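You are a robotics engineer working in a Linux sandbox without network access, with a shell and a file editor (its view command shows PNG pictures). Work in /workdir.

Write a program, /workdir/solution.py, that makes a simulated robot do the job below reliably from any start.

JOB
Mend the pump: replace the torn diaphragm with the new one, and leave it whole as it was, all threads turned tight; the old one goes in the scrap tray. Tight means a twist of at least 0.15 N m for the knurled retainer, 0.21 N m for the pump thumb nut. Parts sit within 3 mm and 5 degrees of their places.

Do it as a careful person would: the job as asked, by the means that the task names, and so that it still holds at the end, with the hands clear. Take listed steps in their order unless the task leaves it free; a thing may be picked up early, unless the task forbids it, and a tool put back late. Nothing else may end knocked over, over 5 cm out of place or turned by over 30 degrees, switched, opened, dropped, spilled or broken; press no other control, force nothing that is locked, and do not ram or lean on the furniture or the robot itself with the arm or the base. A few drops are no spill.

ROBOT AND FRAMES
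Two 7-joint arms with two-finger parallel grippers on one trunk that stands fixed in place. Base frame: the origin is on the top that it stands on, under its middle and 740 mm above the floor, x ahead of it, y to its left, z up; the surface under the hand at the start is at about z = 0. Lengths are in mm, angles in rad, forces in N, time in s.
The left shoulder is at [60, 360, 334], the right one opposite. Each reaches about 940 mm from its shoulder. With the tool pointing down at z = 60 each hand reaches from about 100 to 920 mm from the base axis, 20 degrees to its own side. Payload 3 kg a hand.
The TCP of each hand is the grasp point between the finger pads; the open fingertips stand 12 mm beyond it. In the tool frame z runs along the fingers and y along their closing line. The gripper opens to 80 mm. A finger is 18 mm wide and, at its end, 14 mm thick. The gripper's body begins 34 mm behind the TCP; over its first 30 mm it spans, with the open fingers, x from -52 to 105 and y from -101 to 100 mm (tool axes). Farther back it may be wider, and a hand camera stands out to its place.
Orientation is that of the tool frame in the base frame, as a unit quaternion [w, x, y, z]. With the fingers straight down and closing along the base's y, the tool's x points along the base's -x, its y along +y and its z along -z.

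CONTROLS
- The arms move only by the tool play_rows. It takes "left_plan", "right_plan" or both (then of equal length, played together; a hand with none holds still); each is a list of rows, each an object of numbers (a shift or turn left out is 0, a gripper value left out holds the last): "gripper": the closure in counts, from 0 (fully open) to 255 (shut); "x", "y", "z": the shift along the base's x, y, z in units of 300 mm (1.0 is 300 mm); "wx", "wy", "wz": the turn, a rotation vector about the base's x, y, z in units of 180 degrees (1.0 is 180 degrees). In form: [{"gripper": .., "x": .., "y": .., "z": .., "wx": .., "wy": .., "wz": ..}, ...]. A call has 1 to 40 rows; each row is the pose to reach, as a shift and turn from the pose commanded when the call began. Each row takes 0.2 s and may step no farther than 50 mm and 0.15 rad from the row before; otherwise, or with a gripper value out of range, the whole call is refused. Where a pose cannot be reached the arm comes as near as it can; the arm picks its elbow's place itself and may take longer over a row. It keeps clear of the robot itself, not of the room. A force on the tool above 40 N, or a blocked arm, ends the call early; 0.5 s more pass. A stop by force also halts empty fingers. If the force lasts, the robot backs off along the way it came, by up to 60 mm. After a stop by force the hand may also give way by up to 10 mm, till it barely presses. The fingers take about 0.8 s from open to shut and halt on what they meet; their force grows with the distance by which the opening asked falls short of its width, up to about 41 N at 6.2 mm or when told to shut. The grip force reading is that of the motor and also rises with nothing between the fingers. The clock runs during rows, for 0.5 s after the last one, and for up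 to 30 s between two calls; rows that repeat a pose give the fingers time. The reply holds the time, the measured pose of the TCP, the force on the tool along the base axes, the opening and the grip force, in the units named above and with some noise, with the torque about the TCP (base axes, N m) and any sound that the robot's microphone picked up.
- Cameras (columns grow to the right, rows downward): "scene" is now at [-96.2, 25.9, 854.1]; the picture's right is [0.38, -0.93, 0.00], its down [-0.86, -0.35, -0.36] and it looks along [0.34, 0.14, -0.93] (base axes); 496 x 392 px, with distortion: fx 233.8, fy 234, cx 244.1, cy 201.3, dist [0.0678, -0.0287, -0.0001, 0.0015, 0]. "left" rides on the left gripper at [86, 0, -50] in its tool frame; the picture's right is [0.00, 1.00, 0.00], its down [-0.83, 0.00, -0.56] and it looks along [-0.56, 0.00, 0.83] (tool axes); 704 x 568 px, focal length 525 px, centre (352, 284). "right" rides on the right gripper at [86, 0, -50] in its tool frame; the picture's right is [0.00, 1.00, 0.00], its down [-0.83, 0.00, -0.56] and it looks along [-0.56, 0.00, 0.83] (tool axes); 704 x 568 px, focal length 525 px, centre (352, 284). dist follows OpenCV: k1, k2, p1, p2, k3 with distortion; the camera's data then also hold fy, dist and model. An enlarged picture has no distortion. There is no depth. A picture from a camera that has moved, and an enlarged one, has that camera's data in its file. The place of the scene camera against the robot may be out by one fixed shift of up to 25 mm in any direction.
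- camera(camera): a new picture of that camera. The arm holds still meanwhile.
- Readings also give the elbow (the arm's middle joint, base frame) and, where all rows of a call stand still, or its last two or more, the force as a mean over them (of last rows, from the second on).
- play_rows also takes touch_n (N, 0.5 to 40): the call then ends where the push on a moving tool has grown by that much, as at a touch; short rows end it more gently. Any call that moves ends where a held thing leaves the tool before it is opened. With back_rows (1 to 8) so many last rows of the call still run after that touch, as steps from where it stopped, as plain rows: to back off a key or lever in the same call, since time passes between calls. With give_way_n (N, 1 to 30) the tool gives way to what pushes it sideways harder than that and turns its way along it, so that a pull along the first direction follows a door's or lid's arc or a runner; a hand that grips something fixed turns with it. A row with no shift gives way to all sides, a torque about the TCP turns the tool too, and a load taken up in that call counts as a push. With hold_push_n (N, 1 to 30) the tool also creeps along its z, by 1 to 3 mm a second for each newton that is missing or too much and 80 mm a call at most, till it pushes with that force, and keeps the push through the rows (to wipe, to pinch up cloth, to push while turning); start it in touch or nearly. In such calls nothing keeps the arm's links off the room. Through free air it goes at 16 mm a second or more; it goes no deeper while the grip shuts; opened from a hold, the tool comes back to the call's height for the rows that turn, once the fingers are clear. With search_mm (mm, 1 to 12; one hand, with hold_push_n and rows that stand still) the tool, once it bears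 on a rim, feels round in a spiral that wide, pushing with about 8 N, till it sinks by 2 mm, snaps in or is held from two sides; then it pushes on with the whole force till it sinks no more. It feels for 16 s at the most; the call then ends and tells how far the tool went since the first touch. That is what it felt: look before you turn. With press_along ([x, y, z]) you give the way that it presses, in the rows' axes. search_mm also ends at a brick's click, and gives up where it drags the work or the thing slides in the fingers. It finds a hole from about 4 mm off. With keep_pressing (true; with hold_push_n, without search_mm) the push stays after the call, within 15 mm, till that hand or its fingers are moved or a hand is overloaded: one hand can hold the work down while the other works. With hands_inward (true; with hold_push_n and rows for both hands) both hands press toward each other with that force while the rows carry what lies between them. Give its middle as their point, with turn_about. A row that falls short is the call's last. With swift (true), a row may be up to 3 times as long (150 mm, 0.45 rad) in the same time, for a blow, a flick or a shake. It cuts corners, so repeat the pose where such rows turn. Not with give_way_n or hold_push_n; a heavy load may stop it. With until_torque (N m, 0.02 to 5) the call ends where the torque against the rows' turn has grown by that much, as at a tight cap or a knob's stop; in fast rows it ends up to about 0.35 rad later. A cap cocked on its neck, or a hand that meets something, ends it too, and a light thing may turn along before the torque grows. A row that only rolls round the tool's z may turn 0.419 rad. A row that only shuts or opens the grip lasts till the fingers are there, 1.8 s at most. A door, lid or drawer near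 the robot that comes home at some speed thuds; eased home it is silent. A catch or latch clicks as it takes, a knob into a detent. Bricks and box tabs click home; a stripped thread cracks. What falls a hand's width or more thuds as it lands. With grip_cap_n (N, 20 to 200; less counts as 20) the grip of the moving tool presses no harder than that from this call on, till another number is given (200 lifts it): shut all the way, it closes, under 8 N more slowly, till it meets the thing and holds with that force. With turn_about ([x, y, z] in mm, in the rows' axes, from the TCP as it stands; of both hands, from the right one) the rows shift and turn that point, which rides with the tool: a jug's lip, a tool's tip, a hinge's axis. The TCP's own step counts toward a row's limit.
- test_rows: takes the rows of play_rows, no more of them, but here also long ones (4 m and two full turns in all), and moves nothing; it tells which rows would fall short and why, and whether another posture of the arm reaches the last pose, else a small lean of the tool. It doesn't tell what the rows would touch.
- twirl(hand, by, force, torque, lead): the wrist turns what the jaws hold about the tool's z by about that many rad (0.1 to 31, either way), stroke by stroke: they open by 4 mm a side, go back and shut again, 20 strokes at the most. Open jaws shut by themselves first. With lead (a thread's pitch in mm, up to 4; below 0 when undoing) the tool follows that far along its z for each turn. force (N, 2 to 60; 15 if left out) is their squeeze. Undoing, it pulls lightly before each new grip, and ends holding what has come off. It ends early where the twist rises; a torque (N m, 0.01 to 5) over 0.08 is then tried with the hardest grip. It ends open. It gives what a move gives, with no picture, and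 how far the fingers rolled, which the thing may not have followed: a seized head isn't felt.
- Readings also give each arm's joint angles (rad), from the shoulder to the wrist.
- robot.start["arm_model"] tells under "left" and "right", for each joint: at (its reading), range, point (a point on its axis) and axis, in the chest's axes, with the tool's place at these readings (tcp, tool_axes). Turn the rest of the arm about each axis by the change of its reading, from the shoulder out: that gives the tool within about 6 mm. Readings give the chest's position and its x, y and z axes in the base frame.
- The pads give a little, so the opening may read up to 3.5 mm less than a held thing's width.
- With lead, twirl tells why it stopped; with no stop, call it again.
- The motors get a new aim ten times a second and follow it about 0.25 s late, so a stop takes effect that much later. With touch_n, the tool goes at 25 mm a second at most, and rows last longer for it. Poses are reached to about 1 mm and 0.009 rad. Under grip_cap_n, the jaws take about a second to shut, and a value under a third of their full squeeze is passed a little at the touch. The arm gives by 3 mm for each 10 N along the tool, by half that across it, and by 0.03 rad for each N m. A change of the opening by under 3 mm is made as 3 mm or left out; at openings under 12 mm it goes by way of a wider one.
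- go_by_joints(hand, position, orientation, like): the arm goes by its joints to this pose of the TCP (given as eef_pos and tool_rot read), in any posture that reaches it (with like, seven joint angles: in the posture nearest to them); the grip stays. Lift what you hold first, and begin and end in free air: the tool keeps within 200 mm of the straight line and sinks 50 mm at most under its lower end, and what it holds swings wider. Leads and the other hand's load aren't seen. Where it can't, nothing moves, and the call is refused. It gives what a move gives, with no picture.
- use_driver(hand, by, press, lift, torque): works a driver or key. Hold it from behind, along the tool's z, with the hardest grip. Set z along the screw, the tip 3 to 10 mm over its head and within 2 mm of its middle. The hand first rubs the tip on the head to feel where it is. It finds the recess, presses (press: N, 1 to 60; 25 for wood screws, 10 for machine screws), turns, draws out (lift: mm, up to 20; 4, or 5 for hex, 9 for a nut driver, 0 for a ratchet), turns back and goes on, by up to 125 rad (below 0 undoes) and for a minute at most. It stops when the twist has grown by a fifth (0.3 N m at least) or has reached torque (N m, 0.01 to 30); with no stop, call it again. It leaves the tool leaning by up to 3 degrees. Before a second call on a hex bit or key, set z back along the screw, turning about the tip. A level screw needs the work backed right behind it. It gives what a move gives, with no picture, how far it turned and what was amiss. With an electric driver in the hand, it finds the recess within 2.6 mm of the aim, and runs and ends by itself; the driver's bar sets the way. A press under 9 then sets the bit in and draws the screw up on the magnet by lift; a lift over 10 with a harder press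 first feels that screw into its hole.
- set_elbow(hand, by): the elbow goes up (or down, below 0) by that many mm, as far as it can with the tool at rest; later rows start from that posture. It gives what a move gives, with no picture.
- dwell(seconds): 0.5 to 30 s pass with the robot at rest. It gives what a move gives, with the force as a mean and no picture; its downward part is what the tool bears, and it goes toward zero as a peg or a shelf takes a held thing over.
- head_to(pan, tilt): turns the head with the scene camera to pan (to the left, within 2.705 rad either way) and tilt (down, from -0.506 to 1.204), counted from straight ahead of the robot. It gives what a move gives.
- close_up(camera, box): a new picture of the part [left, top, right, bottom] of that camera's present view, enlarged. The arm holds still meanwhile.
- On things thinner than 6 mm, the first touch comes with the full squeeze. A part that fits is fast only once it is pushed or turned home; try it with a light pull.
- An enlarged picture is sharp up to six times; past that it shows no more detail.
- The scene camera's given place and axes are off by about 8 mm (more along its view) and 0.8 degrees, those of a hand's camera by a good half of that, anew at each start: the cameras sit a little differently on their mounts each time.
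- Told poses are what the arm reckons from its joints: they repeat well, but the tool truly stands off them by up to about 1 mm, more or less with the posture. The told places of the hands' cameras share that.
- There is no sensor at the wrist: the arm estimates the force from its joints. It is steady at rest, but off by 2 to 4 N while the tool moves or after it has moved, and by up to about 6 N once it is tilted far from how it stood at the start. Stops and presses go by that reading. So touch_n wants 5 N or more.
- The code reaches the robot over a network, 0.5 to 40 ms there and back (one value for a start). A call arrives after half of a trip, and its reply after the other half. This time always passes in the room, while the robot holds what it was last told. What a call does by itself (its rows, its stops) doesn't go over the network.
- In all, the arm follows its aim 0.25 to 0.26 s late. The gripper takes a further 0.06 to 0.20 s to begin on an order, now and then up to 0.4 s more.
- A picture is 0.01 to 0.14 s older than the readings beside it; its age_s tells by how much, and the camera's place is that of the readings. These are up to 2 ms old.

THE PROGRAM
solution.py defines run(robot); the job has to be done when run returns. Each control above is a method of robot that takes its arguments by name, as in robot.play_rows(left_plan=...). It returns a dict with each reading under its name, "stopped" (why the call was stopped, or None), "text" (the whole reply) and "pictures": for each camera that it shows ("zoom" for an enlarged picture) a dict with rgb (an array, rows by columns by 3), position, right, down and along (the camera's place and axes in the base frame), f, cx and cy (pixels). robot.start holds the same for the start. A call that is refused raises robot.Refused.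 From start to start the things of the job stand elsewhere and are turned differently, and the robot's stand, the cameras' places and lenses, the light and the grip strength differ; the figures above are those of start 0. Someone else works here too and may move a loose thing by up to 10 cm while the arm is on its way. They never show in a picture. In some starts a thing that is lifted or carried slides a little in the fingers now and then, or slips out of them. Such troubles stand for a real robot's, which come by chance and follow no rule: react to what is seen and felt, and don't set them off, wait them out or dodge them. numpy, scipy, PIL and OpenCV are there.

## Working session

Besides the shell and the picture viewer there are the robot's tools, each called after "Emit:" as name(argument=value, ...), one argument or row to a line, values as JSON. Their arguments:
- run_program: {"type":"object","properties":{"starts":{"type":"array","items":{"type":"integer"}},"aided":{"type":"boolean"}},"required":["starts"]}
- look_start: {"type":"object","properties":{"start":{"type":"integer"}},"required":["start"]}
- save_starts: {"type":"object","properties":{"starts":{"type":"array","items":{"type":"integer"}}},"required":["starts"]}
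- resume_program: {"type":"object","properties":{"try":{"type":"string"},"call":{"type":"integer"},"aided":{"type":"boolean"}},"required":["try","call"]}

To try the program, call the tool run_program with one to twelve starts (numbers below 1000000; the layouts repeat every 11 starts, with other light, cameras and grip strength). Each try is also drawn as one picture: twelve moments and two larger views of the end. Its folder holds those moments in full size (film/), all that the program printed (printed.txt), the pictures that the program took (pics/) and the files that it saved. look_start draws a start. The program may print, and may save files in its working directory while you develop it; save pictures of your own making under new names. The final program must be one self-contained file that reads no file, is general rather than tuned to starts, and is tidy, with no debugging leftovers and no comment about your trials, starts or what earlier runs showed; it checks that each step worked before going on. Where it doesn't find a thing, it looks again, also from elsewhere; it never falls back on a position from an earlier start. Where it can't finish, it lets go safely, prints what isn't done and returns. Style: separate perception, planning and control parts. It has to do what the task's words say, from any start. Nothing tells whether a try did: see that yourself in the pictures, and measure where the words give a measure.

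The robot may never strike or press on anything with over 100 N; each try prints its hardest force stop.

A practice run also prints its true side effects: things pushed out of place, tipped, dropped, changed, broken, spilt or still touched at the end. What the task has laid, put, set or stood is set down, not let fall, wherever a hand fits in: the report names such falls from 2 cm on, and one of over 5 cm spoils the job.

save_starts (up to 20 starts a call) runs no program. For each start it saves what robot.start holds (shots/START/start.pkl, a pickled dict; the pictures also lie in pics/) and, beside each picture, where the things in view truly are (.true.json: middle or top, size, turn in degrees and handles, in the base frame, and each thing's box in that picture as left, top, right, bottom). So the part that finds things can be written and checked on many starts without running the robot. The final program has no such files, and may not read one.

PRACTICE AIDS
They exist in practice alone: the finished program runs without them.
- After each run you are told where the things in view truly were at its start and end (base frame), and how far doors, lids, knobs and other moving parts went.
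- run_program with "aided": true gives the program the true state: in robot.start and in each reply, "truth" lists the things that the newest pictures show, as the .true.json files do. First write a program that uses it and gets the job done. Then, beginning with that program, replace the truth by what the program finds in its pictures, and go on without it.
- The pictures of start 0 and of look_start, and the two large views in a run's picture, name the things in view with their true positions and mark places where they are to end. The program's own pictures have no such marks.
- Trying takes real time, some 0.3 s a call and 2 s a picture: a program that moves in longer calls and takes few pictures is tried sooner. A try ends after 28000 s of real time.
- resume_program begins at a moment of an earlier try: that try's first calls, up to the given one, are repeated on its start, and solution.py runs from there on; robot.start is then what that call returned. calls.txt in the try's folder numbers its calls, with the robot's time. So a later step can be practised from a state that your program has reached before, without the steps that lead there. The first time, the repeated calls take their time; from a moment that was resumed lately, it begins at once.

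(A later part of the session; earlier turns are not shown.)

```bash
cd /workdir && cat src/a_geom.py src/b_parts.py
```

```text
"""Replace the diaphragm of the pump and put the pump together again.

Lengths are in mm, angles in rad.  A pose is a 4 x 4 matrix, in the base frame unless said
otherwise.  The file runs from geometry and the parts' shapes through perception, planning and
control to the job itself.
"""
from contextlib import suppress
from dataclasses import dataclass
from functools import partial
from itertools import chain

import cv2
import numpy as np
from scipy.spatial.transform import Rotation


class Trouble(Exception):
    """A step did not work."""


class Unreachable(Trouble):
    """A hand has no way to a pose."""


class Lost(Exception):
    """A step is past mending."""


# --------------------------------------------------------------------------------------------
# Geometry
# --------------------------------------------------------------------------------------------

def frame(position=(0, 0, 0), rotation=(0, 0, 0)):
    """The pose with this position and this rotation vector."""
    pose = np.eye(4)
    pose[:3, :3] = cv2.Rodrigues(np.array(rotation, float))[0]
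    pose[:3, 3] = position
    return pose


def level(xy, z=0.0, yaw=0.0):
    """The pose of a thing that stands level."""
    return frame((xy[0], xy[1], z), (0, 0, yaw))


def shifted(pose, shift):
    return frame(shift) @ pose


def raised(pose, by):
    return shifted(pose, (0, 0, by))


def turned(pose, by):
    return pose @ level((0, 0), 0, by)


def at_height(pose, z):
    return raised(pose, z - pose[2, 3])


def carry(pose, points):
    """Points given in a pose's own frame, in the frame that holds the pose."""
    return np.asarray(points, float) @ pose[:3, :3].T + pose[:3, 3]


def inverse(pose):
    return np.linalg.inv(pose)


def turn_between(start, end):
    """The rotation vector that takes one pose's axes to the other's."""
    return Rotation.from_matrix(end[:3, :3] @ start[:3, :3].T).as_rotvec()


def place_of(pose):
    return pose[:2, 3].copy()


def yaw_of(pose):
    return float(np.arctan2(pose[1, 0] - pose[0, 1], pose[0, 0] + pose[1, 1]))


def lean_of(pose):
    """The rotation vector, in a pose's own axes, that is left once its yaw is taken out."""
    return turn_between(np.eye(4), level((0, 0), 0, -yaw_of(pose)) @ pose)


def tilt_of(pose):
    return float(np.arccos(min(1.0, abs(pose[2, 2]))))


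def heading(yaw):
    return np.array([np.cos(yaw), np.sin(yaw)])


def bearing(vector):
    return float(np.arctan2(vector[1], vector[0]))


def distance(a, b):
    return float(np.linalg.norm(np.subtract(a, b)))


def wrapped(angle, around=0.0, period=2 * np.pi):
    """The equal angle that lies nearest to `around`."""
    return (angle - around + period / 2) % period - period / 2 + around


def lifted(outline, z):
    return np.c_[outline, np.full(len(outline), float(z))]


def box(x0, x1, y0, y1):
    return np.array([(x0, y0), (x1, y0), (x1, y1), (x0, y1)], float)


def circle(radius, x=0.0, y=0.0, corners=48):
    angles = np.linspace(0, 2 * np.pi, corners, endpoint=False)
    return np.c_[x + radius * np.cos(angles), y + radius * np.sin(angles)]


def rounded(length, width, radius, facets=3):
    """A rectangle whose corners are rounded in a few facets."""
    signs = ((1, 1), (-1, 1), (-1, -1), (1, -1))
    return np.array([np.multiply(sign, (length / 2 - radius, width / 2 - radius))
                     + radius * heading((quarter + facet / facets) * np.pi / 2)
                     for quarter, sign in enumerate(signs) for facet in range(facets + 1)])


# --------------------------------------------------------------------------------------------
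# The things of the job, each with its origin in the middle of its underside
# --------------------------------------------------------------------------------------------

@dataclass
class Solid:
    """An upright convex prism; without `edges` it only hides what lies behind it."""
    outline: np.ndarray
    foot: float
    top: float
    edges: bool = True

    def faces(self):
        sides = np.roll(self.outline, -1, 0) - self.outline
        normals = np.c_[sides[:, 1], -sides[:, 0], np.zeros(len(sides))]
        normals /= np.linalg.norm(normals, axis=1)[:, None]
        limits = np.r_[(normals[:, :2] * self.outline).sum(1), self.top, -self.foot]
        return np.vstack([normals, (0, 0, 1), (0, 0, -1)]), limits

    def corners(self):
        return np.vstack([lifted(self.outline, z) for z in (self.foot, self.top)])

    def gaps(self, points):
        """How far the points lie outside, at the least."""
        normals, limits = self.faces()
        return (points @ normals.T - limits).max(-1)

    def hides(self, points, eye):
        """Which points cannot be seen from the eye because this solid is in between."""
        normals, limits = self.faces()
        room = limits - 0.15 - points @ normals.T
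        speed = (eye - points) @ normals.T
        when = room / np.where(np.abs(speed) < 1e-9, 1e-9, speed)
        enters = np.where(speed < 0, when, 0).max(1)
        leaves = np.where(speed >= 0, when, 1).min(1)
        return enters < leaves


class Shape:
    """Solids, and flat outlines on them, sampled as points along their edges.

    The top of the first solid is the face by whose outline and colour the shape is known.
    """

    def __init__(self, solids, marks=()):
        self.solids, self.marks = list(solids), list(marks)
        lines = [(solid.outline, z) for solid in self.solids if solid.edges
                 for z in (solid.top, solid.foot)] + self.marks
        samples = [self._sample(outline, z) for outline, z in lines]
        self.points, self.tangents = (np.vstack(part) for part in zip(*samples))
        self.top = self.solids[0].top
        rim = samples[0][0]
        self.face = (0.8 * rim + 0.2 * rim.mean(0))[::max(1, len(rim) // 24)]

    @staticmethod
    def _sample(outline, z, spacing=2.0):
        sides = np.roll(outline, -1, 0) - outline
        lengths = np.linalg.norm(sides, axis=1)
        count = int(np.clip(lengths.sum() / spacing, 20, 160))
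        along = (np.arange(count) + 0.5) * lengths.sum() / count
        side = np.searchsorted(np.cumsum(lengths), along)
        tangents = sides[side] / lengths[side, None]
        points = outline[side] + tangents * (along - (np.cumsum(lengths) - lengths)[side])[:, None]
        return lifted(points, z), lifted(tangents, 0.0)

    @staticmethod
    def joined(members):
        """One shape from several, each given with its shift and whether its edges count."""
        solids = [Solid(s.outline + shift[:2], s.foot + shift[2], s.top + shift[2], s.edges and edges)
                  for shape, shift, edges in members for s in shape.solids]
        marks = [(outline + shift[:2], z + shift[2])
                 for shape, shift, edges in members if edges for outline, z in shape.marks]
        return Shape(solids, marks)

    def shown(self, points, eye):
        return ~np.any([solid.hides(points, eye) for solid in self.solids], axis=0)

    def gaps(self, points):
        return np.min([solid.gaps(points) for solid in self.solids], axis=0)


# Colours as ranges of log(red / green) and log(green / blue), counted from those of the table.
TABLE = ((-0.10, -0.16), (0.10, 0.16))
GREY = ((-0.40, -0.55), (-0.09, -0.12))
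BEIGE = ((-0.30, -0.32), (-0.07, 0.00))
BROWN = ((-0.17, -0.30), (0.20, 0.15))
BLUE = ((-3.0, -3.0), (-0.20, -0.46))
GREEN = ((-3.0, -0.20), (-0.40, 3.0))
RED = ((0.25, -3.0), (3.0, 0.10))

STUD_X, STUD_TOP, SCREW_TOP = 44.0, 142.0, 90.0
TRAY_FLOOR, BOARD_TOP, SPARE_HEIGHT = 4.0, 8.0, 20.0
FINGERTIP = 12.0


@dataclass(eq=False)
class Thing:
    """`period` is the turn after which it looks the same: 0 if it is round."""
    name: str
    shape: Shape
    colour: tuple
    period: float
    pose: np.ndarray = None

    def height_at(self, place):
        """The height of its top at a place, or 0 beside it."""
        x, y, _ = carry(inverse(self.pose), (*place, 0))
        return max([self.pose[2, 3] + solid.top for solid in self.shape.solids
                    if solid.gaps(np.array([x, y, solid.top])) < 1e-6], default=0.0)


@dataclass
class Thread:
    """Of its `length` in turns, the part is screwed on by `turns`.

    `sweep` is the turn that the hand has room for, `torque` what counts as tight (N m).
    """
    pitch: float
    length: float
    turns: float
    sweep: float
    torque: float


@dataclass(eq=False)
class Part(Thing):
    """A part of the pump.

    `seat` is its pose on the pump, turned as the hand has to hold it; `pin` is the height of
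    the stud or screw that it goes over; `grip` is the TCP's height over its underside, and
    `lowest` the least height of the TCP at which the hand clears the pump.  A thin part is
    laid on another one, its `stand`, so that the fingers get well round it.
    """
    width: float = 0.0
    grip: float = 0.0
    seat: np.ndarray = None
    pin: float = STUD_TOP
    lowest: float = 99.0
    thread: Thread = None
    stand: Thing = None


def plate(width, height, marks=()):
    holes = [circle(4.5, x) for x in (-STUD_X, STUD_X)]
    return Shape([Solid(rounded(112, width, 12), 0, height)],
                 [(outline, height) for outline in holes + list(marks)])


def ring(radius, bore, foot, top):
    return Shape([Solid(circle(radius), foot, top)], [(circle(bore), top)])


def make_nut(x):
    return Part("thumb nut", ring(14.2, 4.2, 3.5, 17), GREY, 0, width=28, grip=15,
                seat=level((x, 0), 131, 1.5), thread=Thread(1.25, 6.4, 6.4, 3.0, 0.21))


def make_plates():
    """The plates from the top one down."""
    block = plate(50, 20)
    barbs = [(box(x - 3.3, x + 3.3, -45, -31), 10) for x in (-17.5, 17.5)]
    block = Shape(block.solids + [Solid(box(-23, 23, -45, -25), 5, 9.5, False)], block.marks + barbs)
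    gasket = plate(56, 4, [circle(12, x) for x in (-17, 17)])
    valve = plate(48, 9, [circle(8, x) for x in (-17, 17)])
    chamber = plate(56, 16, [circle(19)])
    head = Part("pump head", block, BLUE, 2 * np.pi, width=50, grip=14, seat=level((0, 0), 111))
    return [head,
            Part("head gasket", gasket, GREEN, np.pi, width=55, grip=5, seat=level((0, 0), 107),
                 stand=head),
            Part("valve plate", valve, BEIGE, np.pi, width=48, grip=13.3, seat=level((0, 0), 98)),
            Part("chamber plate", chamber, GREY, np.pi, width=56, grip=17, seat=level((0, 0), 82))]


def make_retainer():
    return Part("retainer", ring(13.15, 3.2, 0, 13), GREY, 0, width=26, grip=13,
                seat=level((0, 0), 82, 0.75), pin=SCREW_TOP, thread=Thread(0.8, 6.6, 6.6, 1.5, 0.15))


def make_diaphragm(name, colour, stand):
    return Part(name, ring(26, 3.6, 0, 4), colour, 0, width=50.5, grip=7,
                seat=level((0, 0), 78, 0.62), pin=SCREW_TOP, lowest=85, stand=stand)


def make_tray():
    return Thing("scrap tray", Shape([Solid(rounded(130, 130, 10), 0, 35)]), RED, np.pi / 2)


class Pump(Thing):
    """The pump's body with the parts that are on it; x points from the stack to the motor."""
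    BASE = box(-65, 155, -55, 55)
    TAIL = np.array([-65.0, 0.0, 0.0])
    MOTOR_GRIP, MOTOR_WIDTH = level((125, 0), 38), 54.6
    BODY = Shape([Solid(BASE, 0, 6),
                  Solid(box(-58, 58, -32, 32), 6, 66, False),
                  Solid(box(58, 146, -27, 27), 12, 65, False),
                  Solid(circle(22), 66, 78),
                  Solid(circle(2.5, corners=12), 78, SCREW_TOP, False)]
                 + [Solid(circle(4, x, corners=12), 66, STUD_TOP - 1, False)
                    for x in (-STUD_X, STUD_X)],
                 [(circle(3.15, x), STUD_TOP) for x in (-STUD_X, STUD_X)])

    def __init__(self, parts):
        super().__init__("pump", self.BODY, GREY, 2 * np.pi)
        self.assemble(parts)

    def seat_of(self, part):
        return self.pose @ part.seat

    def without(self, part):
        return [other for other in self.parts if other is not part]

    def assemble(self, parts):
        self.parts = list(parts)
        plates = sorted((p for p in self.parts if p.period), key=lambda p: -p.seat[2, 3])
        rings = [part for part in self.parts if not part.period]
        self.colour = plates[0].colour if plates else (BLUE[0], GREY[1])
        members = [(part.shape, part.seat[:3, 3], part is plates[0]) for part in plates]
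        members.append((self.BODY, np.zeros(3), True))
        members += [(part.shape, part.seat[:3, 3], True) for part in rings]
        self.shape = Shape.joined(members)
```

```bash
cd /workdir && cat src/c_percept.py
```

```text
# --------------------------------------------------------------------------------------------
# Perception
#
# Things are found by fitting their edges to a picture of a hand camera.  A hand's frame has its
# origin at the TCP, z from the fingertips toward the wrist and x toward the camera.
# --------------------------------------------------------------------------------------------

def chroma(rgb):
    logs = np.log(rgb + 4)
    return logs[..., :2] - logs[..., 1:]


class Eye:
    """A hand camera.  `mount` is how it sits against its told place, good to `error` mm."""

    def __init__(self):
        self.mount, self.error = np.eye(4), 5.0
        self.table = None

    def learn_table(self, views):
        """Take the commonest warm colour in the pictures for that of the table."""
        colours = np.vstack([chroma(view.rgb[::4, ::4]).reshape(-1, 2) for view in views])
        colours = colours[(colours > (0.05, 0.1)).all(1)]
        self.table = np.median(colours, 0)
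        for _ in range(3):
            self.table = np.median(colours[(np.abs(colours - self.table) < (0.06, 0.1)).all(1)], 0)

    def has(self, colour, rgb):
        relative = chroma(rgb) - self.table
        return ((relative > colour[0]) & (relative < colour[1])).all(-1)


class View:
    """One picture of a hand camera, with the hand's pose and opening at that time."""

    def __init__(self, picture, eye, hand, opening):
        self.eye, self.hand = eye, hand
        self.rgb = cv2.GaussianBlur(np.asarray(picture["rgb"], np.float32), (0, 0), 0.9)
        self.focal = picture["f"]
        self.centre = np.array([picture["cx"], picture["cy"]]) - 0.5
        axes = np.c_[picture["right"], picture["down"], picture["along"]]
        self.told = frame(picture["position"], Rotation.from_matrix(axes).as_rotvec())
        self.open = np.zeros(self.rgb.shape[:2], np.uint8)
        self.open[3:-3, 3:-3] = 1
        slack = eye.error
        finger = lifted(box(-9 - slack, 9 + slack, -1 - slack, 15 + slack), 0) + (0, opening / 2, 0)
        finger = np.vstack([finger + (0, 0, -9.5 - slack), finger + (0, 0, 25)])
        for side in (1, -1):
            self.paint(self.open, carry(hand, finger * (1, side, 1)), 0)

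    @property
    def camera(self):
        return self.told @ self.eye.mount

    def paint(self, image, points, value, grown=0):
        """Fill the outline of a convex body's corners in an image."""
        hull = cv2.convexHull(self.project(points).round().astype(np.int32))
        cv2.fillConvexPoly(image, hull, value)
        cv2.polylines(image, [hull], True, value, 2 * grown + 1)

    def cover(self, shape, pose):
        """Leave out what a shape hides."""
        for solid in shape.solids:
            self.paint(self.open, carry(pose, solid.corners()), 0, grown=6)

    def project(self, points, camera=None):
        local = carry(inverse(self.camera if camera is None else camera), points)
        return self.centre + self.focal * local[..., :2] / np.maximum(local[..., 2:], 1.0)

    @staticmethod
    def sample(image, pixels):
        grid = np.atleast_2d(pixels[..., 0]), np.atleast_2d(pixels[..., 1])
        values = cv2.remap(image, *(g.astype(np.float32) for g in grid), cv2.INTER_LINEAR)
        return values.reshape(pixels.shape[:-1] + image.shape[2:])

    def shows(self, pixels):
        return self.sample(self.open, pixels) > 0

    def pixels_per_mm(self, point):
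        return self.focal / distance(point, self.camera[:3, 3])

    def visible(self, shape, pose, points):
        """Which of a shape's points this picture can show."""
        eye = carry(inverse(pose), self.camera[:3, 3])
        return shape.shown(points, eye) & self.shows(self.project(carry(pose, points)))

    def coloured(self, thing, pose):
        """The share of a thing's face that has its colour."""
        face = thing.shape.face
        seen = self.visible(thing.shape, pose, face)
        colours = self.sample(self.rgb, self.project(carry(pose, face)))[seen]
        return float(self.eye.has(thing.colour, colours).mean()) if seen.any() else 0.0


@dataclass
class Match:
    """Edge points of a shape, each with the line in a picture on which it was found."""
    view: View
    points: np.ndarray
    normals: np.ndarray
    offsets: np.ndarray
    expected: int

    def errors(self, pose, mount):
        pixels = self.view.project(carry(pose, self.points), self.view.told @ mount)
        return (pixels * self.normals).sum(1) - self.offsets


@dataclass
class Sighting:
    """Where a shape was seen; `support` is the share of its edges that the picture bears out."""
    pose: np.ndarray
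    support: float
    match: Match


def match_edges(view, shape, pose, reach):
    """Look across each edge of the shape, up to `reach` pixels, for an edge in the picture."""
    seen = view.visible(shape, pose, shape.points)
    points, tangents = shape.points[seen], shape.tangents[seen]
    if len(points) < 12:
        return Match(view, np.zeros((0, 3)), np.zeros((0, 2)), np.zeros(0), 1)
    pixels = view.project(carry(pose, points))
    along = view.project(carry(pose, points + 0.1 * tangents)) - pixels
    along /= np.linalg.norm(along, axis=1)[:, None] + 1e-9
    normals = np.c_[along[:, 1], -along[:, 0]]
    steps = np.arange(-np.ceil(reach) - 1.5, np.ceil(reach) + 1.6, 0.5)
    line = pixels[:, None] + steps[None, :, None] * normals[:, None]
    profile = np.mean([view.sample(view.rgb, line + k * along[:, None])
                       for k in (-2, -1, 0, 1, 2)], 0)
    profile /= profile.mean(1, keepdims=True) + 16
    slope = np.linalg.norm(profile[:, 2:] - profile[:, :-2], axis=2)
    before, here, after, steps = slope[:, :-2], slope[:, 1:-1], slope[:, 2:], steps[2:-2]
    peak = (here >= before) & (here > after) & (here > 0.035)
    worth = peak * np.sqrt(here) * np.exp(-(steps / reach) ** 2)
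    rows, best = np.arange(len(points)), worth.argmax(1)
    before, here, after = before[rows, best], here[rows, best], after[rows, best]
    shift = steps[best] + 0.25 * (after - before) / np.maximum(2 * here - before - after, 1e-6)
    found = peak[rows, best] & view.shows(pixels + shift[:, None] * normals)
    offsets = (pixels * normals).sum(1) + shift
    return Match(view, points[found], normals[found], offsets[found], len(points))


def adjust(errors, values, spread, tolerance):
    """Robust least squares for values that are about zero within `spread`; 0 holds one fixed."""
    spread = np.array(spread, float)
    basis = np.diag(spread)[spread > 0]
    x = values[spread > 0] / spread[spread > 0]
    for _ in range(3):
        now = errors(x @ basis)
        jacobian = np.array([errors((x + 1e-3 * e) @ basis) - now for e in np.eye(len(x))]).T / 1e-3
        weights = 0.1 / (1 + (now / tolerance) ** 2) ** 2
        x = x - np.linalg.solve(jacobian.T @ (weights[:, None] * jacobian) + np.eye(len(x)),
                                jacobian.T @ (weights * now) + x)
    return x @ basis


def fit(view, shape, guess, spread, slack):
    """Move a shape that lies within `slack` mm of its picture onto it.

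    `spread` tells how far it may shift along, and turn about, its own axes.
    """
    scale = view.pixels_per_mm(carry(guess, (0, 0, shape.top)))
    tolerance = max(1.0, 0.25 * scale)
    change, pose = np.zeros(6), guess
    for reach in np.geomspace(max(2 * tolerance, slack * scale), 1.5 * tolerance, 5):
        match = match_edges(view, shape, pose, reach)
        if len(match.points) < 12:
            return Sighting(guess, 0.0, match)
        change = adjust(lambda x: match.errors(guess @ frame(x[:3], x[3:]), view.eye.mount),
                        change, spread, reach / 2)
        pose = guess @ frame(change[:3], change[3:])
    near = np.abs(match.errors(pose, view.eye.mount)) < tolerance
    return Sighting(pose, near.sum() / match.expected, match)


def best_of(sightings):
    return max(filter(None, sightings), key=lambda sighting: sighting.support, default=None)


def credible(view, thing, sighting):
    if sighting.support >= 0.45 and view.coloured(thing, sighting.pose) >= 0.6:
        return sighting
    return None


def confirm(view, thing, guess, slack=2.5):
    """The thing if it stands level at about this pose, else None."""
    spread = (4, 4, 0.7 * view.eye.error, 0, 0, 0.06 if thing.period else 0)
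    return credible(view, thing, fit(view, thing.shape, guess, spread, slack))


def plan_fields(view, thing, centre, half, cell):
    """Edge strength in eight directions, and the thing's colour, on a level square of cells."""
    ticks = np.arange(-half, half + 1) * cell
    x, y = np.meshgrid(centre[0] + ticks, centre[1] + ticks)
    pixels = view.project(np.dstack([x, y, np.full_like(x, centre[2])]))
    blur = max(0.3, 0.4 * cell * view.pixels_per_mm(centre))
    plan = view.sample(cv2.GaussianBlur(view.rgb, (0, 0), blur), pixels)
    shown = cv2.erode(view.shows(pixels).astype(np.uint8), np.ones((3, 3)))
    dx, dy = (cv2.Sobel(np.log(plan + 16), cv2.CV_32F, *d, scale=0.125) for d in ((1, 0), (0, 1)))
    cos2, sin2 = (dx * dx - dy * dy).sum(2), 2 * (dx * dy).sum(2)
    strength = shown * np.hypot(cos2, sin2) / (np.hypot(cos2, sin2) + 0.06 ** 2)
    angle = np.arctan2(sin2, cos2) / 2
    edges = [cv2.GaussianBlur(strength * np.cos(angle - k * np.pi / 8) ** 8, (0, 0), 0.8)
             for k in range(8)]
    return edges, (shown * view.eye.has(thing.colour, plan)).astype(np.float32)


def template(view, shape, pose, whole):
    """Edge points as they fall on the plane of the shape's face, and their directions (0 to 7).

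    Only the face's own edges keep their look when the shape is slid far.
    """
    eye = view.camera[:3, 3]
    chosen = (shape.shown(shape.points, carry(inverse(pose), eye)) if whole
              else shape.points[:, 2] == shape.top)
    chosen = np.flatnonzero(chosen)[::max(1, chosen.sum() // (140 if whole else 70))]
    rays = carry(pose, shape.points[chosen]) - eye
    spots = eye[:2] + rays[:, :2] * (pose[2, 3] + shape.top - eye[2]) / rays[:, 2:]
    along = shape.tangents[chosen] @ pose[:3, :3].T
    directions = np.round(np.arctan2(along[:, 0], -along[:, 1]) * 8 / np.pi).astype(int) % 8
    return spots - place_of(pose), directions


def scan(view, thing, guess, radius, turns, whole, avoid=()):
    """Slide a thing over the picture at each of some turns; gives poses, the likeliest first."""
    shape, cell = thing.shape, 2.0 if thing.period and not whole else 1.25
    poses = [turned(guess, turn) for turn in turns]
    templates = [template(view, shape, pose, whole) for pose in poses]
    span = int(radius / cell)
    extent = max(np.abs(spots).max() for spots, _ in templates)
    margin = int(max(extent, np.linalg.norm(shape.face[:, :2], axis=1).max()) / cell) + 2
    edges, colour = plan_fields(view, thing, carry(guess, (0, 0, shape.top)), span + margin, cell)
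    ticks = np.arange(-span, span + 1) * cell
    x, y = np.meshgrid(ticks, ticks)
    allowed = np.all([np.hypot(x + guess[0, 3] - p[0], y + guess[1, 3] - p[1]) > 12
                      for p in avoid], axis=0)

    def mean_over(fields, spots):
        corners = np.round(spots / cell).astype(int) + margin
        return sum(field[j:j + len(x), i:i + len(x)]
                   for field, (i, j) in zip(fields, corners)) / len(spots)

    found = []
    for pose, (spots, directions) in zip(poses, templates):
        face = carry(pose, shape.face)[:, :2] - place_of(pose)
        score = allowed * mean_over([edges[d] for d in directions], spots)
        score *= 0.2 + mean_over([colour] * len(face), face)
        j, i = np.unravel_index(score.argmax(), score.shape)
        found.append((score[j, i], shifted(pose, (x[j, i], y[j, i], 0))))
    return [pose for _, pose in sorted(found, key=lambda entry: -entry[0])]


def seek_near(view, thing, guess, radius=12.0):
    """The thing if it stands level within `radius` of this pose and is turned alike."""
    turns = np.linspace(-0.07, 0.07, 5) if thing.period else [0.0]
    errors = (0, 4, -4) if view.eye.error > 2 else (0,)
    starts = [scan(view, thing, raised(guess, z), radius, turns, True)[0] for z in errors]
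    sighting = best_of(confirm(view, thing, start) for start in [guess] + starts)
    if sighting:
        ray = carry(sighting.pose, (0, 0, thing.shape.top)) - view.camera[:3, 3]
        sighting.pose = shifted(sighting.pose, ray * (guess[2, 3] - sighting.pose[2, 3]) / ray[2])
    return sighting


def seek(view, thing, guess, radius, avoid=()):
    """The thing if it stands level within `radius` of the guess and not at a place to avoid."""
    period = min(thing.period, np.pi)
    turns = np.arange(-period / 2, period / 2, 0.07) if period else [0.0]
    flips = (0, np.pi) if thing.period > np.pi else (0,)
    return best_of(seek_near(view, thing, turned(pose, flip))
                   for pose in scan(view, thing, guess, radius, turns, False, avoid)[:2]
                   for flip in flips)


def on_pump(view, pump, part, seated):
    """Whether a part is on its pins and, if that is asked, down on its seat."""
    seat = pump.seat_of(part)
    rises = (0, 3, 6, 9) if part.thread and not seated else (0,)
    sighting = best_of(seek_near(view, part, raised(seat, rise)) for rise in rises)
    return bool(sighting) and distance(place_of(sighting.pose), place_of(seat)) < (1.8 if seated else 5)


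def in_hand(view, plate, hold):
    """The pose of a held plate in the hand's frame, or None if it is not about as expected."""
    spread = (1.5, 0.7, 3, 0.01, 0.05, 0.01)
    sighting = best_of(credible(view, plate, fit(view, plate.shape, view.hand @ raised(hold, -slide),
                                                 spread, 2.0)) for slide in (0, 3, 6, 9))
    return inverse(view.hand) @ sighting.pose if sighting else None


def calibrate(sightings, thing, height):
    """Find how a camera sits from several views of a thing that stands level at a known height.

    Gives the thing's pose.
    """
    views = [sighting.match.view for sighting in sightings]
    matches = [sighting.match for sighting in sightings]
    eye, guess = views[0].eye, at_height(sightings[0].pose, height)
    spread = (20, 20, 0, 0, 0, 0.1 if thing.period else 0, 3, 3, 9, 0.006, 0.006, 0.006)
    values, pose = np.zeros(12), guess
    for tolerance in (300, 10, 1.5, 1.0, 0.8):
        if tolerance <= 1:
            matches = [match_edges(view, thing.shape, pose, 2.5) for view in views]

        def errors(x):
            moved, mount = guess @ frame(x[:3], x[3:6]), frame(x[6:9], x[9:])
            return np.concatenate([match.errors(moved, mount) for match in matches])

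        values = adjust(errors, values, spread, tolerance)
        pose, eye.mount = guess @ frame(values[:3], values[3:6]), frame(values[6:9], values[9:])
    eye.error = 0.8 if len(views) > 1 else 3.0
    return pose


def first_sight(view, thing, guess, radius):
    """Find a thing with a camera that may sit far off along its view, and make up for that."""
    sightings = []
    for depth in (24, -24, 12, -12, 0):
        view.eye.mount = frame((0, 0, depth))
        sightings.append(seek(view, thing, guess, radius))
    sighting = best_of(sightings)
    if sighting:
        sighting.pose = calibrate([sighting], thing, guess[2, 3])
    return sighting


class Floor:
    """Where the table is bare, apart from some known things, which are given as (shape, pose).

    Whatever else stands on it, or is hidden, counts as `TALLEST` high.
    """
    TALLEST, WALLS = 280.0, np.array([740.0, 875.0])
    CELL, CORNER = 2.5, np.array([-100.0, -600.0])

    def __init__(self, views, known):
        cells = np.dstack(np.meshgrid(np.arange(400), np.arange(480))) * self.CELL + self.CORNER
        ground = np.dstack([cells, np.zeros(cells.shape[:2])])
        bare = np.zeros(cells.shape[:2], np.uint8)
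        for view in views:
            bare |= view.sample(self._bare(view, known), view.project(ground))
        bare = cv2.morphologyEx(bare, cv2.MORPH_OPEN, np.ones((5, 5)))
        inside, outside = (cv2.distanceTransform(m, cv2.DIST_L2, 5) for m in (bare, 1 - bare))
        self.map = self.CELL * np.clip(inside - outside, -100, 100)

    @staticmethod
    def _bare(view, known):
        bare = view.eye.has(TABLE, cv2.GaussianBlur(view.rgb, (0, 0), 1.5)).astype(np.uint8)
        for shape, pose in known:
            for solid in shape.solids:
                view.paint(bare, carry(pose, solid.corners()), 1, grown=12)
        return cv2.morphologyEx(bare, cv2.MORPH_CLOSE, np.ones((7, 7))) & view.open

    def gaps(self, points):
        """How far each point is from the walls and from everything unknown."""
        beside = View.sample(self.map, (points[..., :2] - self.CORNER) / self.CELL)
        return np.minimum(np.maximum(beside, points[..., 2] - self.TALLEST),
                          (self.WALLS - points[..., :2]).min(-1))
```

```bash
cd /workdir && cat src/d_plan.py
```

```text
# --------------------------------------------------------------------------------------------
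# Planning
# --------------------------------------------------------------------------------------------

BASES = {"left": np.array([60.0, 360.0]), "right": np.array([60.0, -360.0])}
TRAVEL = 185.0      # a hand at this height, and what it holds, passes over the pump
OVERHEAD = 335.0    # and at this one over everything
HOVER = 80.0        # from so far above, the camera looks straight at what is then gripped
PLAY = 14.0         # how much wider than a part the fingers open
ROBOT_ZONE = 170.0  # behind this x stand only the arms and the mast, which the robot itself avoids


def hand_points(opening):
    """Points on the outside of a hand: fingers, body, box and camera, wrist."""
    fingers = [(x, side * (opening / 2 + y), z) for x in (-9, 9) for side in (1, -1)
               for y, z in ((0, -FINGERTIP), (14, -FINGERTIP), (20, 10))]
    body = [(x, y, 34) for x in (-22, 22) for y in np.linspace(-101, 101, 9)]
    mounted = [(x, y, 45) for x in (-52, 70, 105) for y in (-25, 25)]
    return np.vstack([fingers, body, mounted, lifted(circle(60, corners=6), 330)])


def carry_all(poses, points):
    poses = np.asarray(poses)
    return np.einsum("nij,mj->nmi", poses[:, :3, :3], points) + poses[:, None, :3, 3]


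def shortfall(have, want):
    return np.maximum(0.0, np.subtract(want, have)) ** 2


def crowding(floor, things, points):
    """For each set of points, a cost for coming near unknown ground or the things."""
    cost = shortfall(np.where(points[..., 0] > ROBOT_ZONE, floor.gaps(points), np.inf).min(-1), 20)
    for thing in things:
        gap = thing.shape.gaps(carry(inverse(thing.pose), points)).min(-1)
        cost = cost + 4 * shortfall(gap, 10) + 200 * shortfall(gap, 4)
    return cost


def hovering(grip, height=HOVER):
    return grip @ frame((0, 0, height))


def grip_on_pump(pump, part):
    seat = pump.seat_of(part)
    return at_height(seat, max(part.lowest, seat[2, 3] + part.grip))


def looking_at(place, reach, yaw=np.pi, lean=0.595):
    """The hand's pose that aims its camera at a place; at the usual lean, from straight above."""
    camera = np.array([86.0, 0.0, 50.0]) - reach * np.array([0.561, 0.0, 0.828])
    return level(place, 0, yaw) @ frame(rotation=(0, -lean, 0)) @ frame(-camera)


def plan_lookouts(floor, place):
    """Poses from which to look for a thing: aimed at a place, then round about it."""
    poses = [looking_at(place + offset, 445, yaw, lean)
             for offset in ((0, 0), (80, 80), (80, -80), (-80, 0))
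             for yaw, lean in ((np.pi, 0.595), (-1.8, 0.45), (np.pi, 0.0), (1.2, 0.2))]
    return [pose for pose in poses if floor.gaps(carry(pose, hand_points(80))).min() > 10]


def beside_base(base, azimuth, radius, z, lean=0.0):
    """A hand's pose by its bearing and distance from a base, with the camera on the far side."""
    return level(base + radius * heading(azimuth), z, azimuth) @ frame(rotation=(0, lean, 0))


def plan_close_grip(base, part):
    """For a part close by a base: poses from which to see it, and the one in which to grip it."""
    azimuth, radius = bearing(place_of(part.pose) - base), distance(place_of(part.pose), base)
    lean, z = np.clip((230 - radius) / 400, 0, 0.2), part.pose[2, 3]
    outlook = beside_base(base, azimuth, radius + 55, 75, lean / 2)
    views = [turned(outlook, 0.4), turned(outlook, -0.4),
             beside_base(base, azimuth, radius + 15, 52, lean)]
    return views, beside_base(base, azimuth, radius, max(z + 5, FINGERTIP + 0.6 + 5 * lean), lean)


def wheeled(pose, turn, run):
    """Where the pump stands after a turn about its tail and a run along its length."""
    return turned(pose @ frame(Pump.TAIL), turn) @ frame((run, 0, 0) - Pump.TAIL)


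def wheeling_path(pose, moves, turn_step=0.05, run_step=10.0):
    """The pump's poses along some moves, each of them a turn or a run."""
    path = [pose]
    for turn, run in moves:
        count = int(np.ceil(max(abs(turn) / turn_step, abs(run) / run_step)))
        path += [wheeled(path[-1], turn * k / count, run * k / count) for k in range(1, count + 1)]
    return path


def plan_way_out(floor, tray, home):
    """Moves that bring the pump to where the right hand has room to turn on its nuts."""
    outline = Shape([Solid(Pump.BASE, 0, 6)]).points[::8]
    swing = lifted(circle(108, corners=24), TRAVEL)

    def cost_of_place(turn, run):
        pose = wheeled(home, turn, run)
        nuts = carry(pose, [(STUD_X, 0, 0), (-STUD_X, 0, 0)])
        return (shortfall(np.linalg.norm(nuts[:, :2] - BASES["left"], axis=1).min(), 252)
                + shortfall(np.linalg.norm(nuts, axis=1).min(), 238)
                + 1e4 * shortfall(-abs(wrapped(yaw_of(pose) + 1.35)), -0.5)
                + 0.1 * crowding(floor, [], (nuts[:, None] + swing).reshape(-1, 3))
                + 10 * abs(turn) + 0.1 * run + 30 * bool(turn or run))

    def cost_of_way(turn, run):
        path = wheeling_path(home, [(turn, 0), (0, run)], 0.15, 25.0)
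        hands = carry_all(path, carry(Pump.MOTOR_GRIP, hand_points(80)))
        return np.max(crowding(floor, [tray], carry_all(path, outline)) + crowding(floor, [tray], hands))

    places = sorted((cost_of_place(turn, run), turn, run)
                    for turn in 0.05 * np.arange(-30, 31) for run in range(0, 300, 6))
    least, moves = np.inf, []
    for cost, turn, run in places:
        if cost >= least:
            break
        cost += cost_of_way(turn, run)
        if cost < least:
            least, moves = cost, [move for move in ((turn, 0), (0, run)) if any(move)]
    return moves


def plan_way_back(pose, home):
    """Moves that bring the pump to its home: aim it, run it, turn it straight."""
    way = carry(inverse(pose), carry(home, Pump.TAIL))[:2] - Pump.TAIL[:2]
    aim = wrapped(bearing(way), period=np.pi) if np.linalg.norm(way) > 1.5 else 0.0
    if abs(aim) > 0.3 and np.linalg.norm(way) < 30:
        return [(0, 35.0)] + plan_way_back(wheeled(pose, 0, 35.0), home)
    return [(aim, 0), (0, way @ heading(aim)), (wrapped(yaw_of(home) - yaw_of(pose) - aim), 0)]


def plan_spot(floor, things, part, shape):
    """A pose on the table with room for a shape, and for the hand that lays the part there."""
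    spots = np.array([level((x, y), 0, yaw) for x in range(280, 700, 8) for y in range(-230, 0, 10)
                      for yaw in (-1.57, -1.87, -1.27)
                      if 345 < distance((x, y), BASES["right"]) < 700])
    hand = hand_points(part.width + PLAY) + (0, 0, max(part.grip, FINGERTIP))
    body = np.vstack([shape.points[::10], shape.face[::2] * (0.7, 0.3, 0)]) * (1, 1, 0)
    cost = crowding(floor, things, carry_all(spots, np.vstack([hand, body])))
    return spots[np.argmin(cost + 0.5 * spots[:, 0, 3] + 20 * np.abs(spots[:, 0, 0]))]


def rank_poses(floor, things, base, poses, opening, liking):
    """A hand's poses in the order to try them: first those with room, not too near its base."""
    wrists = carry_all(poses, np.array([(0.0, 0.0, 210.0)]))[:, 0, :2]
    cramped = shortfall(np.linalg.norm(wrists - base, axis=1), 310)
    crowded = crowding(floor, things, carry_all(poses, hand_points(opening)))
    return [poses[index] for index in np.argsort(liking + cramped + crowded)]


def free_turns(part):
    return np.zeros(1) if part.period else wrapped(np.arange(0, 2 * np.pi, np.pi / 8))


def plan_grips(floor, things, base, part):
    """The hand's poses in which to grip a part that lies about."""
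    choices = [(turn, lean) for turn in free_turns(part) for lean in (0, -0.15, 0.15, -0.3, 0.3, -0.45)]
    lowest = FINGERTIP + 0.6 - part.pose[2, 3]
    poses = [part.pose @ level((0, 0), max(part.grip, lowest + 5 * abs(lean)), turn)
             @ frame(rotation=(0, lean, 0)) for turn, lean in choices]
    liking = [20 * abs(turn) + 500 * abs(lean) + 100 * bool(lean) for turn, lean in choices]
    return rank_poses(floor, things, base, poses, part.width + PLAY, liking)


def plan_layings(floor, things, base, part, pose, hold):
    """The hand's poses that lay a held part at a pose; a round one may be turned."""
    poses = [turned(pose, turn) @ inverse(hold) for turn in free_turns(part)]
    return rank_poses(floor, things, base, poses, part.width + PLAY, 20 * np.abs(free_turns(part)))


def plan_scrapping(floor, things, base, tray, hold):
    """The hand's poses that lay a held diaphragm in the tray, leaning where the arm needs it."""
    outward = bearing(place_of(tray.pose) - base)
    place = place_of(tray.pose) + 12 * heading(outward)
    choices = [(turn, lean) for turn in np.linspace(-1.6, 1.6, 9) for lean in (0, 0.12, 0.24, 0.36)]
    poses = []
    for turn, lean in choices:
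        pose = level(place, 0, outward + np.pi + turn) @ frame(rotation=(0, -lean, 0))
        fingers, body = np.split(carry(pose, hand_points(60))[:, 2], [12])
        rim = carry(pose @ hold, lifted(circle(26), 0))[:, 2]
        poses.append(raised(pose, max(TRAY_FLOOR - min(fingers.min(), rim.min()),
                                      tray.shape.top + 3 - body.min())))
    liking = [20 * abs(turn) + 300 * lean for turn, lean in choices]
    return rank_poses(floor, things, base, poses, 60, liking)


def plan_routes(floor, path_through, start, goal):
    """Ways for a hand from one pose to another, as lists of poses, the best first."""
    if distance(place_of(start), place_of(goal)) < 15 and start[2, 3] > goal[2, 3] - 15 \
            and np.linalg.norm(turn_between(start, goal)) < 0.2:
        return [[goal]]
    up, over = (at_height(pose, max(pose[2, 3], TRAVEL)) for pose in (start, goal))
    high_up, high_over = (at_height(pose, max(pose[2, 3], OVERHEAD)) for pose in (start, goal))
    corners = [level((x, y), TRAVEL, yaw) for x in (240, 290) for y in (-140, -90, -40, 40)
               for yaw in (yaw_of(start), yaw_of(goal))]
    ways = [[], [high_up], [high_over], [high_up, high_over]]
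    ways += [[corner] for corner in corners]
    ways += [[corner, at_height(corner, OVERHEAD)] for corner in corners if goal[2, 3] > 300]
    ways += [[at_height(corner, OVERHEAD), corner] for corner in corners if start[2, 3] > 300]
    hand = hand_points(80)

    def cost(way):
        path = np.array(path_through([up] + way + [over], 30.0, 0.3))
        path = path[path[:, 2, 3] > TRAVEL - 1]
        length = np.linalg.norm(np.diff(path[:, :3, 3], axis=0), axis=1).sum()
        return length + 2 * crowding(floor, [], carry_all(path, hand)).max()

    return [[up] + way + [over, goal] for way in sorted(ways, key=cost)]
```

```bash
cd /workdir && cat src/e_control.py
```

```text
# --------------------------------------------------------------------------------------------
# Control
# --------------------------------------------------------------------------------------------

class Arm:
    """An arm with its hand and camera.

    `pose` is the hand's pose as measured, `aim` as commanded; `hold` is the pose of the `held`
    part in the hand's frame.
    """
    TOOL = frame(rotation=(np.pi, 0, 0))
    SQUEEZE = 8.0
    MIDDLE_ROLL = -0.785
    STRETCHED = np.array([-0.9, -0.25, 0, 2.77, 0, 0.62, 0])
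    FOLDED = np.array([-1.45, 0.2, 0.7, 2.63, 2.72, -0.38, 0.5])

    def __init__(self, robot, side):
        self.robot, self.side, self.base = robot, side, BASES[side]
        self.model, self.chest = robot.start["arm_model"][side], robot.start["chest position"]
        self.eye = Eye()
        self.held = self.hold = None
        self.folding = 0.0
        self._read(robot.start)
        self.aim = self.pose

    def _read(self, reply):
        tool = Rotation.from_quat(np.roll(reply[f"{self.side}_tool_rot"], -1))
        self.pose = frame(reply[f"{self.side}_eef_pos"], tool.as_rotvec()) @ self.TOOL
        self.opening = reply[f"{self.side}_opening"]
        self.twist = reply[f"{self.side}_torque"][2]
        self.roll = reply[f"{self.side}_joint angles"][6]

    def _order(self, control, **arguments):
        """Call a control that moves the arm; gives why it ended early, or None."""
        try:
            reply = control(**arguments)
        except self.robot.Refused as refusal:
            raise Trouble(f"the robot refused: {refusal}") from refusal
        self._read(reply)
        return reply["stopped"] or ("out of reach" if "out of reach" in reply["text"] else None)

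    def _rows(self, steps):
        rows, row = [], {}
        for step in steps:
            if np.isscalar(step):
                row = dict(row, gripper=float(np.clip(255 * (1 - step / 80), 0, 255)))
            else:
                shift, turn = step[:3, 3] - self.aim[:3, 3], turn_between(self.aim, step)
                row = dict(zip(("x", "y", "z", "wx", "wy", "wz"),
                               np.r_[shift / 300, turn / np.pi].tolist()))
            rows.append(row)
        return {f"{self.side}_plan": rows}

    def _check_hold(self):
        if self.held and self.opening < self.held.width - self.SQUEEZE / 2:
            part, self.held = self.held, None
            part.pose = level(place_of(self.pose), 0, yaw_of(self.pose @ self.hold))
            raise Trouble(f"the {part.name} slipped out of the fingers")

    def look(self):
        picture = self.robot.camera(camera=self.side)["pictures"][self.side]
        return View(picture, self.eye, self.pose, self.opening)

    def play(self, steps, **options):
        """Play steps, each a pose or an opening; tells whether a stop asked for ended them."""
        end = ([self.aim] + [step for step in steps if not np.isscalar(step)])[-1]
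        stop = self._order(self.robot.play_rows, **self._rows(steps), **options)
        if stop:
            end = at_height(end, self.pose[2, 3]) if "row's line" in stop else self.pose
        self.aim = end
        self._check_hold()
        if stop and "asked" not in stop:
            raise Trouble(f"the {self.side} arm did not get there: {stop}")
        return bool(stop)

    def path_through(self, poses, step=45.0, turn_step=0.14):
        """Small steps from the aim on through some poses, turning the way that the wrist can."""
        sign = 1 if self.side == "right" else -1
        path, start, spare = [], self.aim, sign * (self.roll - self.MIDDLE_ROLL)
        for end in poses:
            spare += wrapped(bearing(place_of(end) - self.base) - bearing(place_of(start) - self.base))
            turn = wrapped(yaw_of(end) - yaw_of(start), spare)
            spare -= turn
            shift, lean = end[:3, 3] - start[:3, 3], lean_of(start)
            tip = lean_of(end) - lean
            stride = step if end[2, 3] > TRAVEL - 1 else min(step, 20.0)
            count = int(np.ceil(max(np.linalg.norm(shift) / stride, 1e-6,
                                    (abs(turn) + np.linalg.norm(tip)) / turn_step)))
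            path += [frame(start[:3, 3] + k * shift, (0, 0, yaw_of(start) + k * turn))
                     @ frame(rotation=lean + k * tip) for k in np.arange(1, count + 1) / count]
            start = end
        return path

    def reaches(self, poses):
        rows = self._rows(self.path_through(poses, 120.0, 0.6))
        try:
            return "every row is in reach" in self.robot.test_rows(**rows)["text"]
        except self.robot.Refused:
            return False

    def move(self, poses, step=45.0):
        path = self.path_through(poses, step) + [poses[-1]]
        for first in range(0, len(path), 21):
            self.play(path[first:first + 21])

    def settle(self):
        """In free air, take a share of what is between aim and pose for an error of the aim."""
        self.aim = shifted(self.aim, 0.25 * (self.pose[:3, 3] - self.aim[:3, 3]))

    def _yields(self, by):
        """Push down or pull up lightly; tells whether the hand went along."""
        start = self.pose[2, 3]
        self.play([at_height(self.aim, start + by)])
        return (self.pose[2, 3] - start) / by > 0.5

    def pulls_free(self):
        return self._yields(3.0)

    def lower(self, height, touch=7.0):
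        """Go down gently, to a height at the most; tells whether something bears the hand."""
        while self.aim[2, 3] > height + 0.01:
            path = self.path_through([at_height(self.aim, height)], 2.0)
            if self.play(path[:40], touch_n=touch) and not self._yields(-2.0):
                return True
        return self.pose[2, 3] - self.aim[2, 3] > 1.5

    def rub(self, radius):
        """Move in a small circle, so that a part that bears on a pin's tip finds its way on."""
        centre = self.aim
        self.play([shifted(centre, (x, y, 0)) for x, y in circle(radius, corners=8)]
                  + [shifted(centre, (radius, 0, 0)), centre])

    def descend(self, grip, gently=30.0):
        """Bring the open fingers down round a thing, feeling the last part of the way."""
        self.move([raised(grip, gently)])
        if self.lower(grip[2, 3], touch=9.0) and self.pose[2, 3] > grip[2, 3] + 1.5:
            raise Trouble("the fingers met something on their way down")

    def expect_width(self, width):
        if abs(self.opening - width) > 2.5:
            raise Trouble(f"the fingers shut to {self.opening:.0f} mm, not {width:.0f} mm")

    def grasp(self, width):
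        self.play([width - self.SQUEEZE])
        self.expect_width(width)

    def take(self, part):
        """Note that the fingers hold a part; they have drawn it to the middle between them."""
        hold = inverse(self.pose) @ part.pose
        hold[1, 3] = 0.0
        lean = lean_of(inverse(hold))[1] if tilt_of(hold) > 0.04 else 0.0
        self.held, self.hold = part, frame(hold[:3, 3], (0, -lean, 0))

    def release(self, opening):
        self.held = None
        self.play([at_height(self.aim, self.pose[2, 3]), opening])

    def lower_elbow(self, by):
        self._order(self.robot.set_elbow, hand=self.side, by=-by)

    def pose_at(self, joints):
        """The hand's pose at some joint angles."""
        model, pose = self.model, frame(self.chest)
        for point, axis, angle in zip(model["point"], model["axis"], joints - model["at"]):
            pose = pose @ frame(point, np.multiply(axis, angle)) @ frame(np.negative(point))
        axes = Rotation.from_matrix(np.transpose(model["tool_axes"]))
        return pose @ frame(model["tcp"], axes.as_rotvec()) @ self.TOOL

    def fold(self, shares):
        """Go by shares of the way to a posture with the wrist turned over, for things close by."""
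        for self.folding in shares:
            joints = self.STRETCHED + self.folding * (self.FOLDED - self.STRETCHED)
            tool = self.pose_at(joints) @ self.TOOL
            turn = np.roll(Rotation.from_matrix(tool[:3, :3]).as_quat(), 1)
            stop = self._order(self.robot.go_by_joints, hand=self.side, like=joints.tolist(),
                               position=tool[:3, 3].tolist(), orientation=turn.tolist())
            self.aim = self.pose
            self._check_hold()
            if stop:
                raise Trouble(f"the {self.side} arm did not change its posture: {stop}")


class Spanner:
    """Turns a part on its thread, stroke by stroke, with the hand of an arm."""

    def __init__(self, arm, part, seat):
        self.arm, self.part, self.thread, self.seat = arm, part, part.thread, seat

    def _grip(self, turn):
        """The hand's pose on the part as it now stands, turned from where doing up begins."""
        rise = self.thread.pitch * np.clip(self.thread.length - self.thread.turns, 0, self.thread.length)
        height = max(self.part.lowest, self.seat[2, 3] + rise + self.part.grip)
        return at_height(turned(self.seat, turn), height)

    def _roll(self, start, by, lead=True, step=0.38):
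        count = int(np.ceil(abs(by) / step + 1e-6))
        rise = lead * self.thread.pitch / (2 * np.pi)
        return [raised(turned(start, turn), rise * turn) for turn in by * np.arange(1, count + 1) / count]

    def _reach_round(self, grip):
        """Steps that let go of the part and bring the open fingers to another grip."""
        arm = self.arm
        turn = wrapped(yaw_of(grip) - yaw_of(arm.aim))
        start = turned(grip, -turn)
        return ([at_height(arm.aim, arm.pose[2, 3]), self.part.width + 10, start]
                + self._roll(start, turn, lead=False) + [grip])

    def undo(self):
        """Unscrew the part; the hand ends holding it, just off the thread."""
        arm, thread, width = self.arm, self.thread, self.part.width
        while thread.turns > -4:
            grip = self._grip(-thread.sweep)
            arm.play(self._reach_round(grip) + [width - arm.SQUEEZE] + self._roll(grip, thread.sweep))
            arm.expect_width(width)
            thread.turns -= thread.sweep / (2 * np.pi)
            if thread.turns < 1.2 and arm.pulls_free():
                thread.turns = 0.0
                return
        thread.turns = 0.0
        raise Trouble(f"the {self.part.name} does not come off")

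    def start(self, entry):
        """Set the held part on the tip of its thread and turn it; tells whether it has taken."""
        arm, thread = self.arm, self.thread
        arm.move([raised(entry, 12)])
        deepest = entry[2, 3] - 7
        if not arm.lower(deepest):
            raise Trouble(f"the {self.part.name} did not meet its thread")
        arm.rub(1.3)
        arm.lower(deepest)
        arm.play(self._roll(arm.aim, -thread.sweep))
        if arm.pulls_free():
            arm.move([raised(arm.aim, 9)])
            return False
        thread.turns = thread.sweep / (2 * np.pi)
        return True

    def do_up(self):
        """Screw the part down and tighten it."""
        arm, thread = self.arm, self.thread
        while thread.turns < thread.length + 4:
            grip = self._grip(0)
            arm.play(self._reach_round(grip) + [self.part.width - arm.SQUEEZE])
            arm.expect_width(self.part.width)
            step = 0.38 if thread.turns < thread.length - 1.3 else 0.15
            resists = arm.play(self._roll(grip, -thread.sweep, step=step), until_torque=0.3)
            thread.turns += wrapped(yaw_of(grip) - yaw_of(arm.pose), thread.sweep / 2) / (2 * np.pi)
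            if (resists or thread.turns > thread.length + 1.5) and self.tighten():
                if thread.turns < thread.length - 1.5:
                    raise Trouble(f"the {self.part.name} jams on its thread")
                thread.turns = thread.length
                return
        thread.turns = thread.length
        raise Trouble(f"the {self.part.name} does not get tight")

    def tighten(self):
        """Twist the part in small steps; tells whether it stood more than the twist asked.

        The twist is read as what falls away when the fingers open.
        """
        arm, needed = self.arm, self.thread.torque
        arm.play(self._reach_round(self._grip(-self.thread.sweep / 2)))
        for _ in range(3):
            rest = arm.twist
            arm.play([0.0])
            arm.expect_width(self.part.width)
            for _ in range(10):
                arm.play([turned(arm.aim, -0.015)])
                if arm.twist - rest > needed + 0.15:
                    break
            loaded = arm.twist
            arm.play([self.part.width + 10])
            if loaded - arm.twist >= needed + 0.08:
                return True
        return False


def slip_on(arm, entry):
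    """Lower the held part over the tips of its pins; tells whether it went."""
    arm.move([raised(entry, 12)])
    if arm.lower(entry[2, 3] - 4):
        arm.rub(1.0)
        if arm.lower(entry[2, 3] - 4):
            arm.move([raised(entry, 14)])
            return False
    return True


def wheel_pump(arm, pump, moves):
    """Lift the pump's end by the motor, which the fingers hold, and move it like a barrow."""
    path = wheeling_path(pump.pose, moves)
    hands = [raised(pose @ Pump.MOTOR_GRIP, 12) for pose in path]
    try:
        arm.move(hands[:1], 4.0)
        arm.move(hands[1:])
        arm.expect_width(Pump.MOTOR_WIDTH)
    finally:
        arm.move([at_height(arm.aim, Pump.MOTOR_GRIP[2, 3])], 4.0)
        arm.release(80)
        pump.pose = at_height(arm.aim @ inverse(Pump.MOTOR_GRIP), 0)
```

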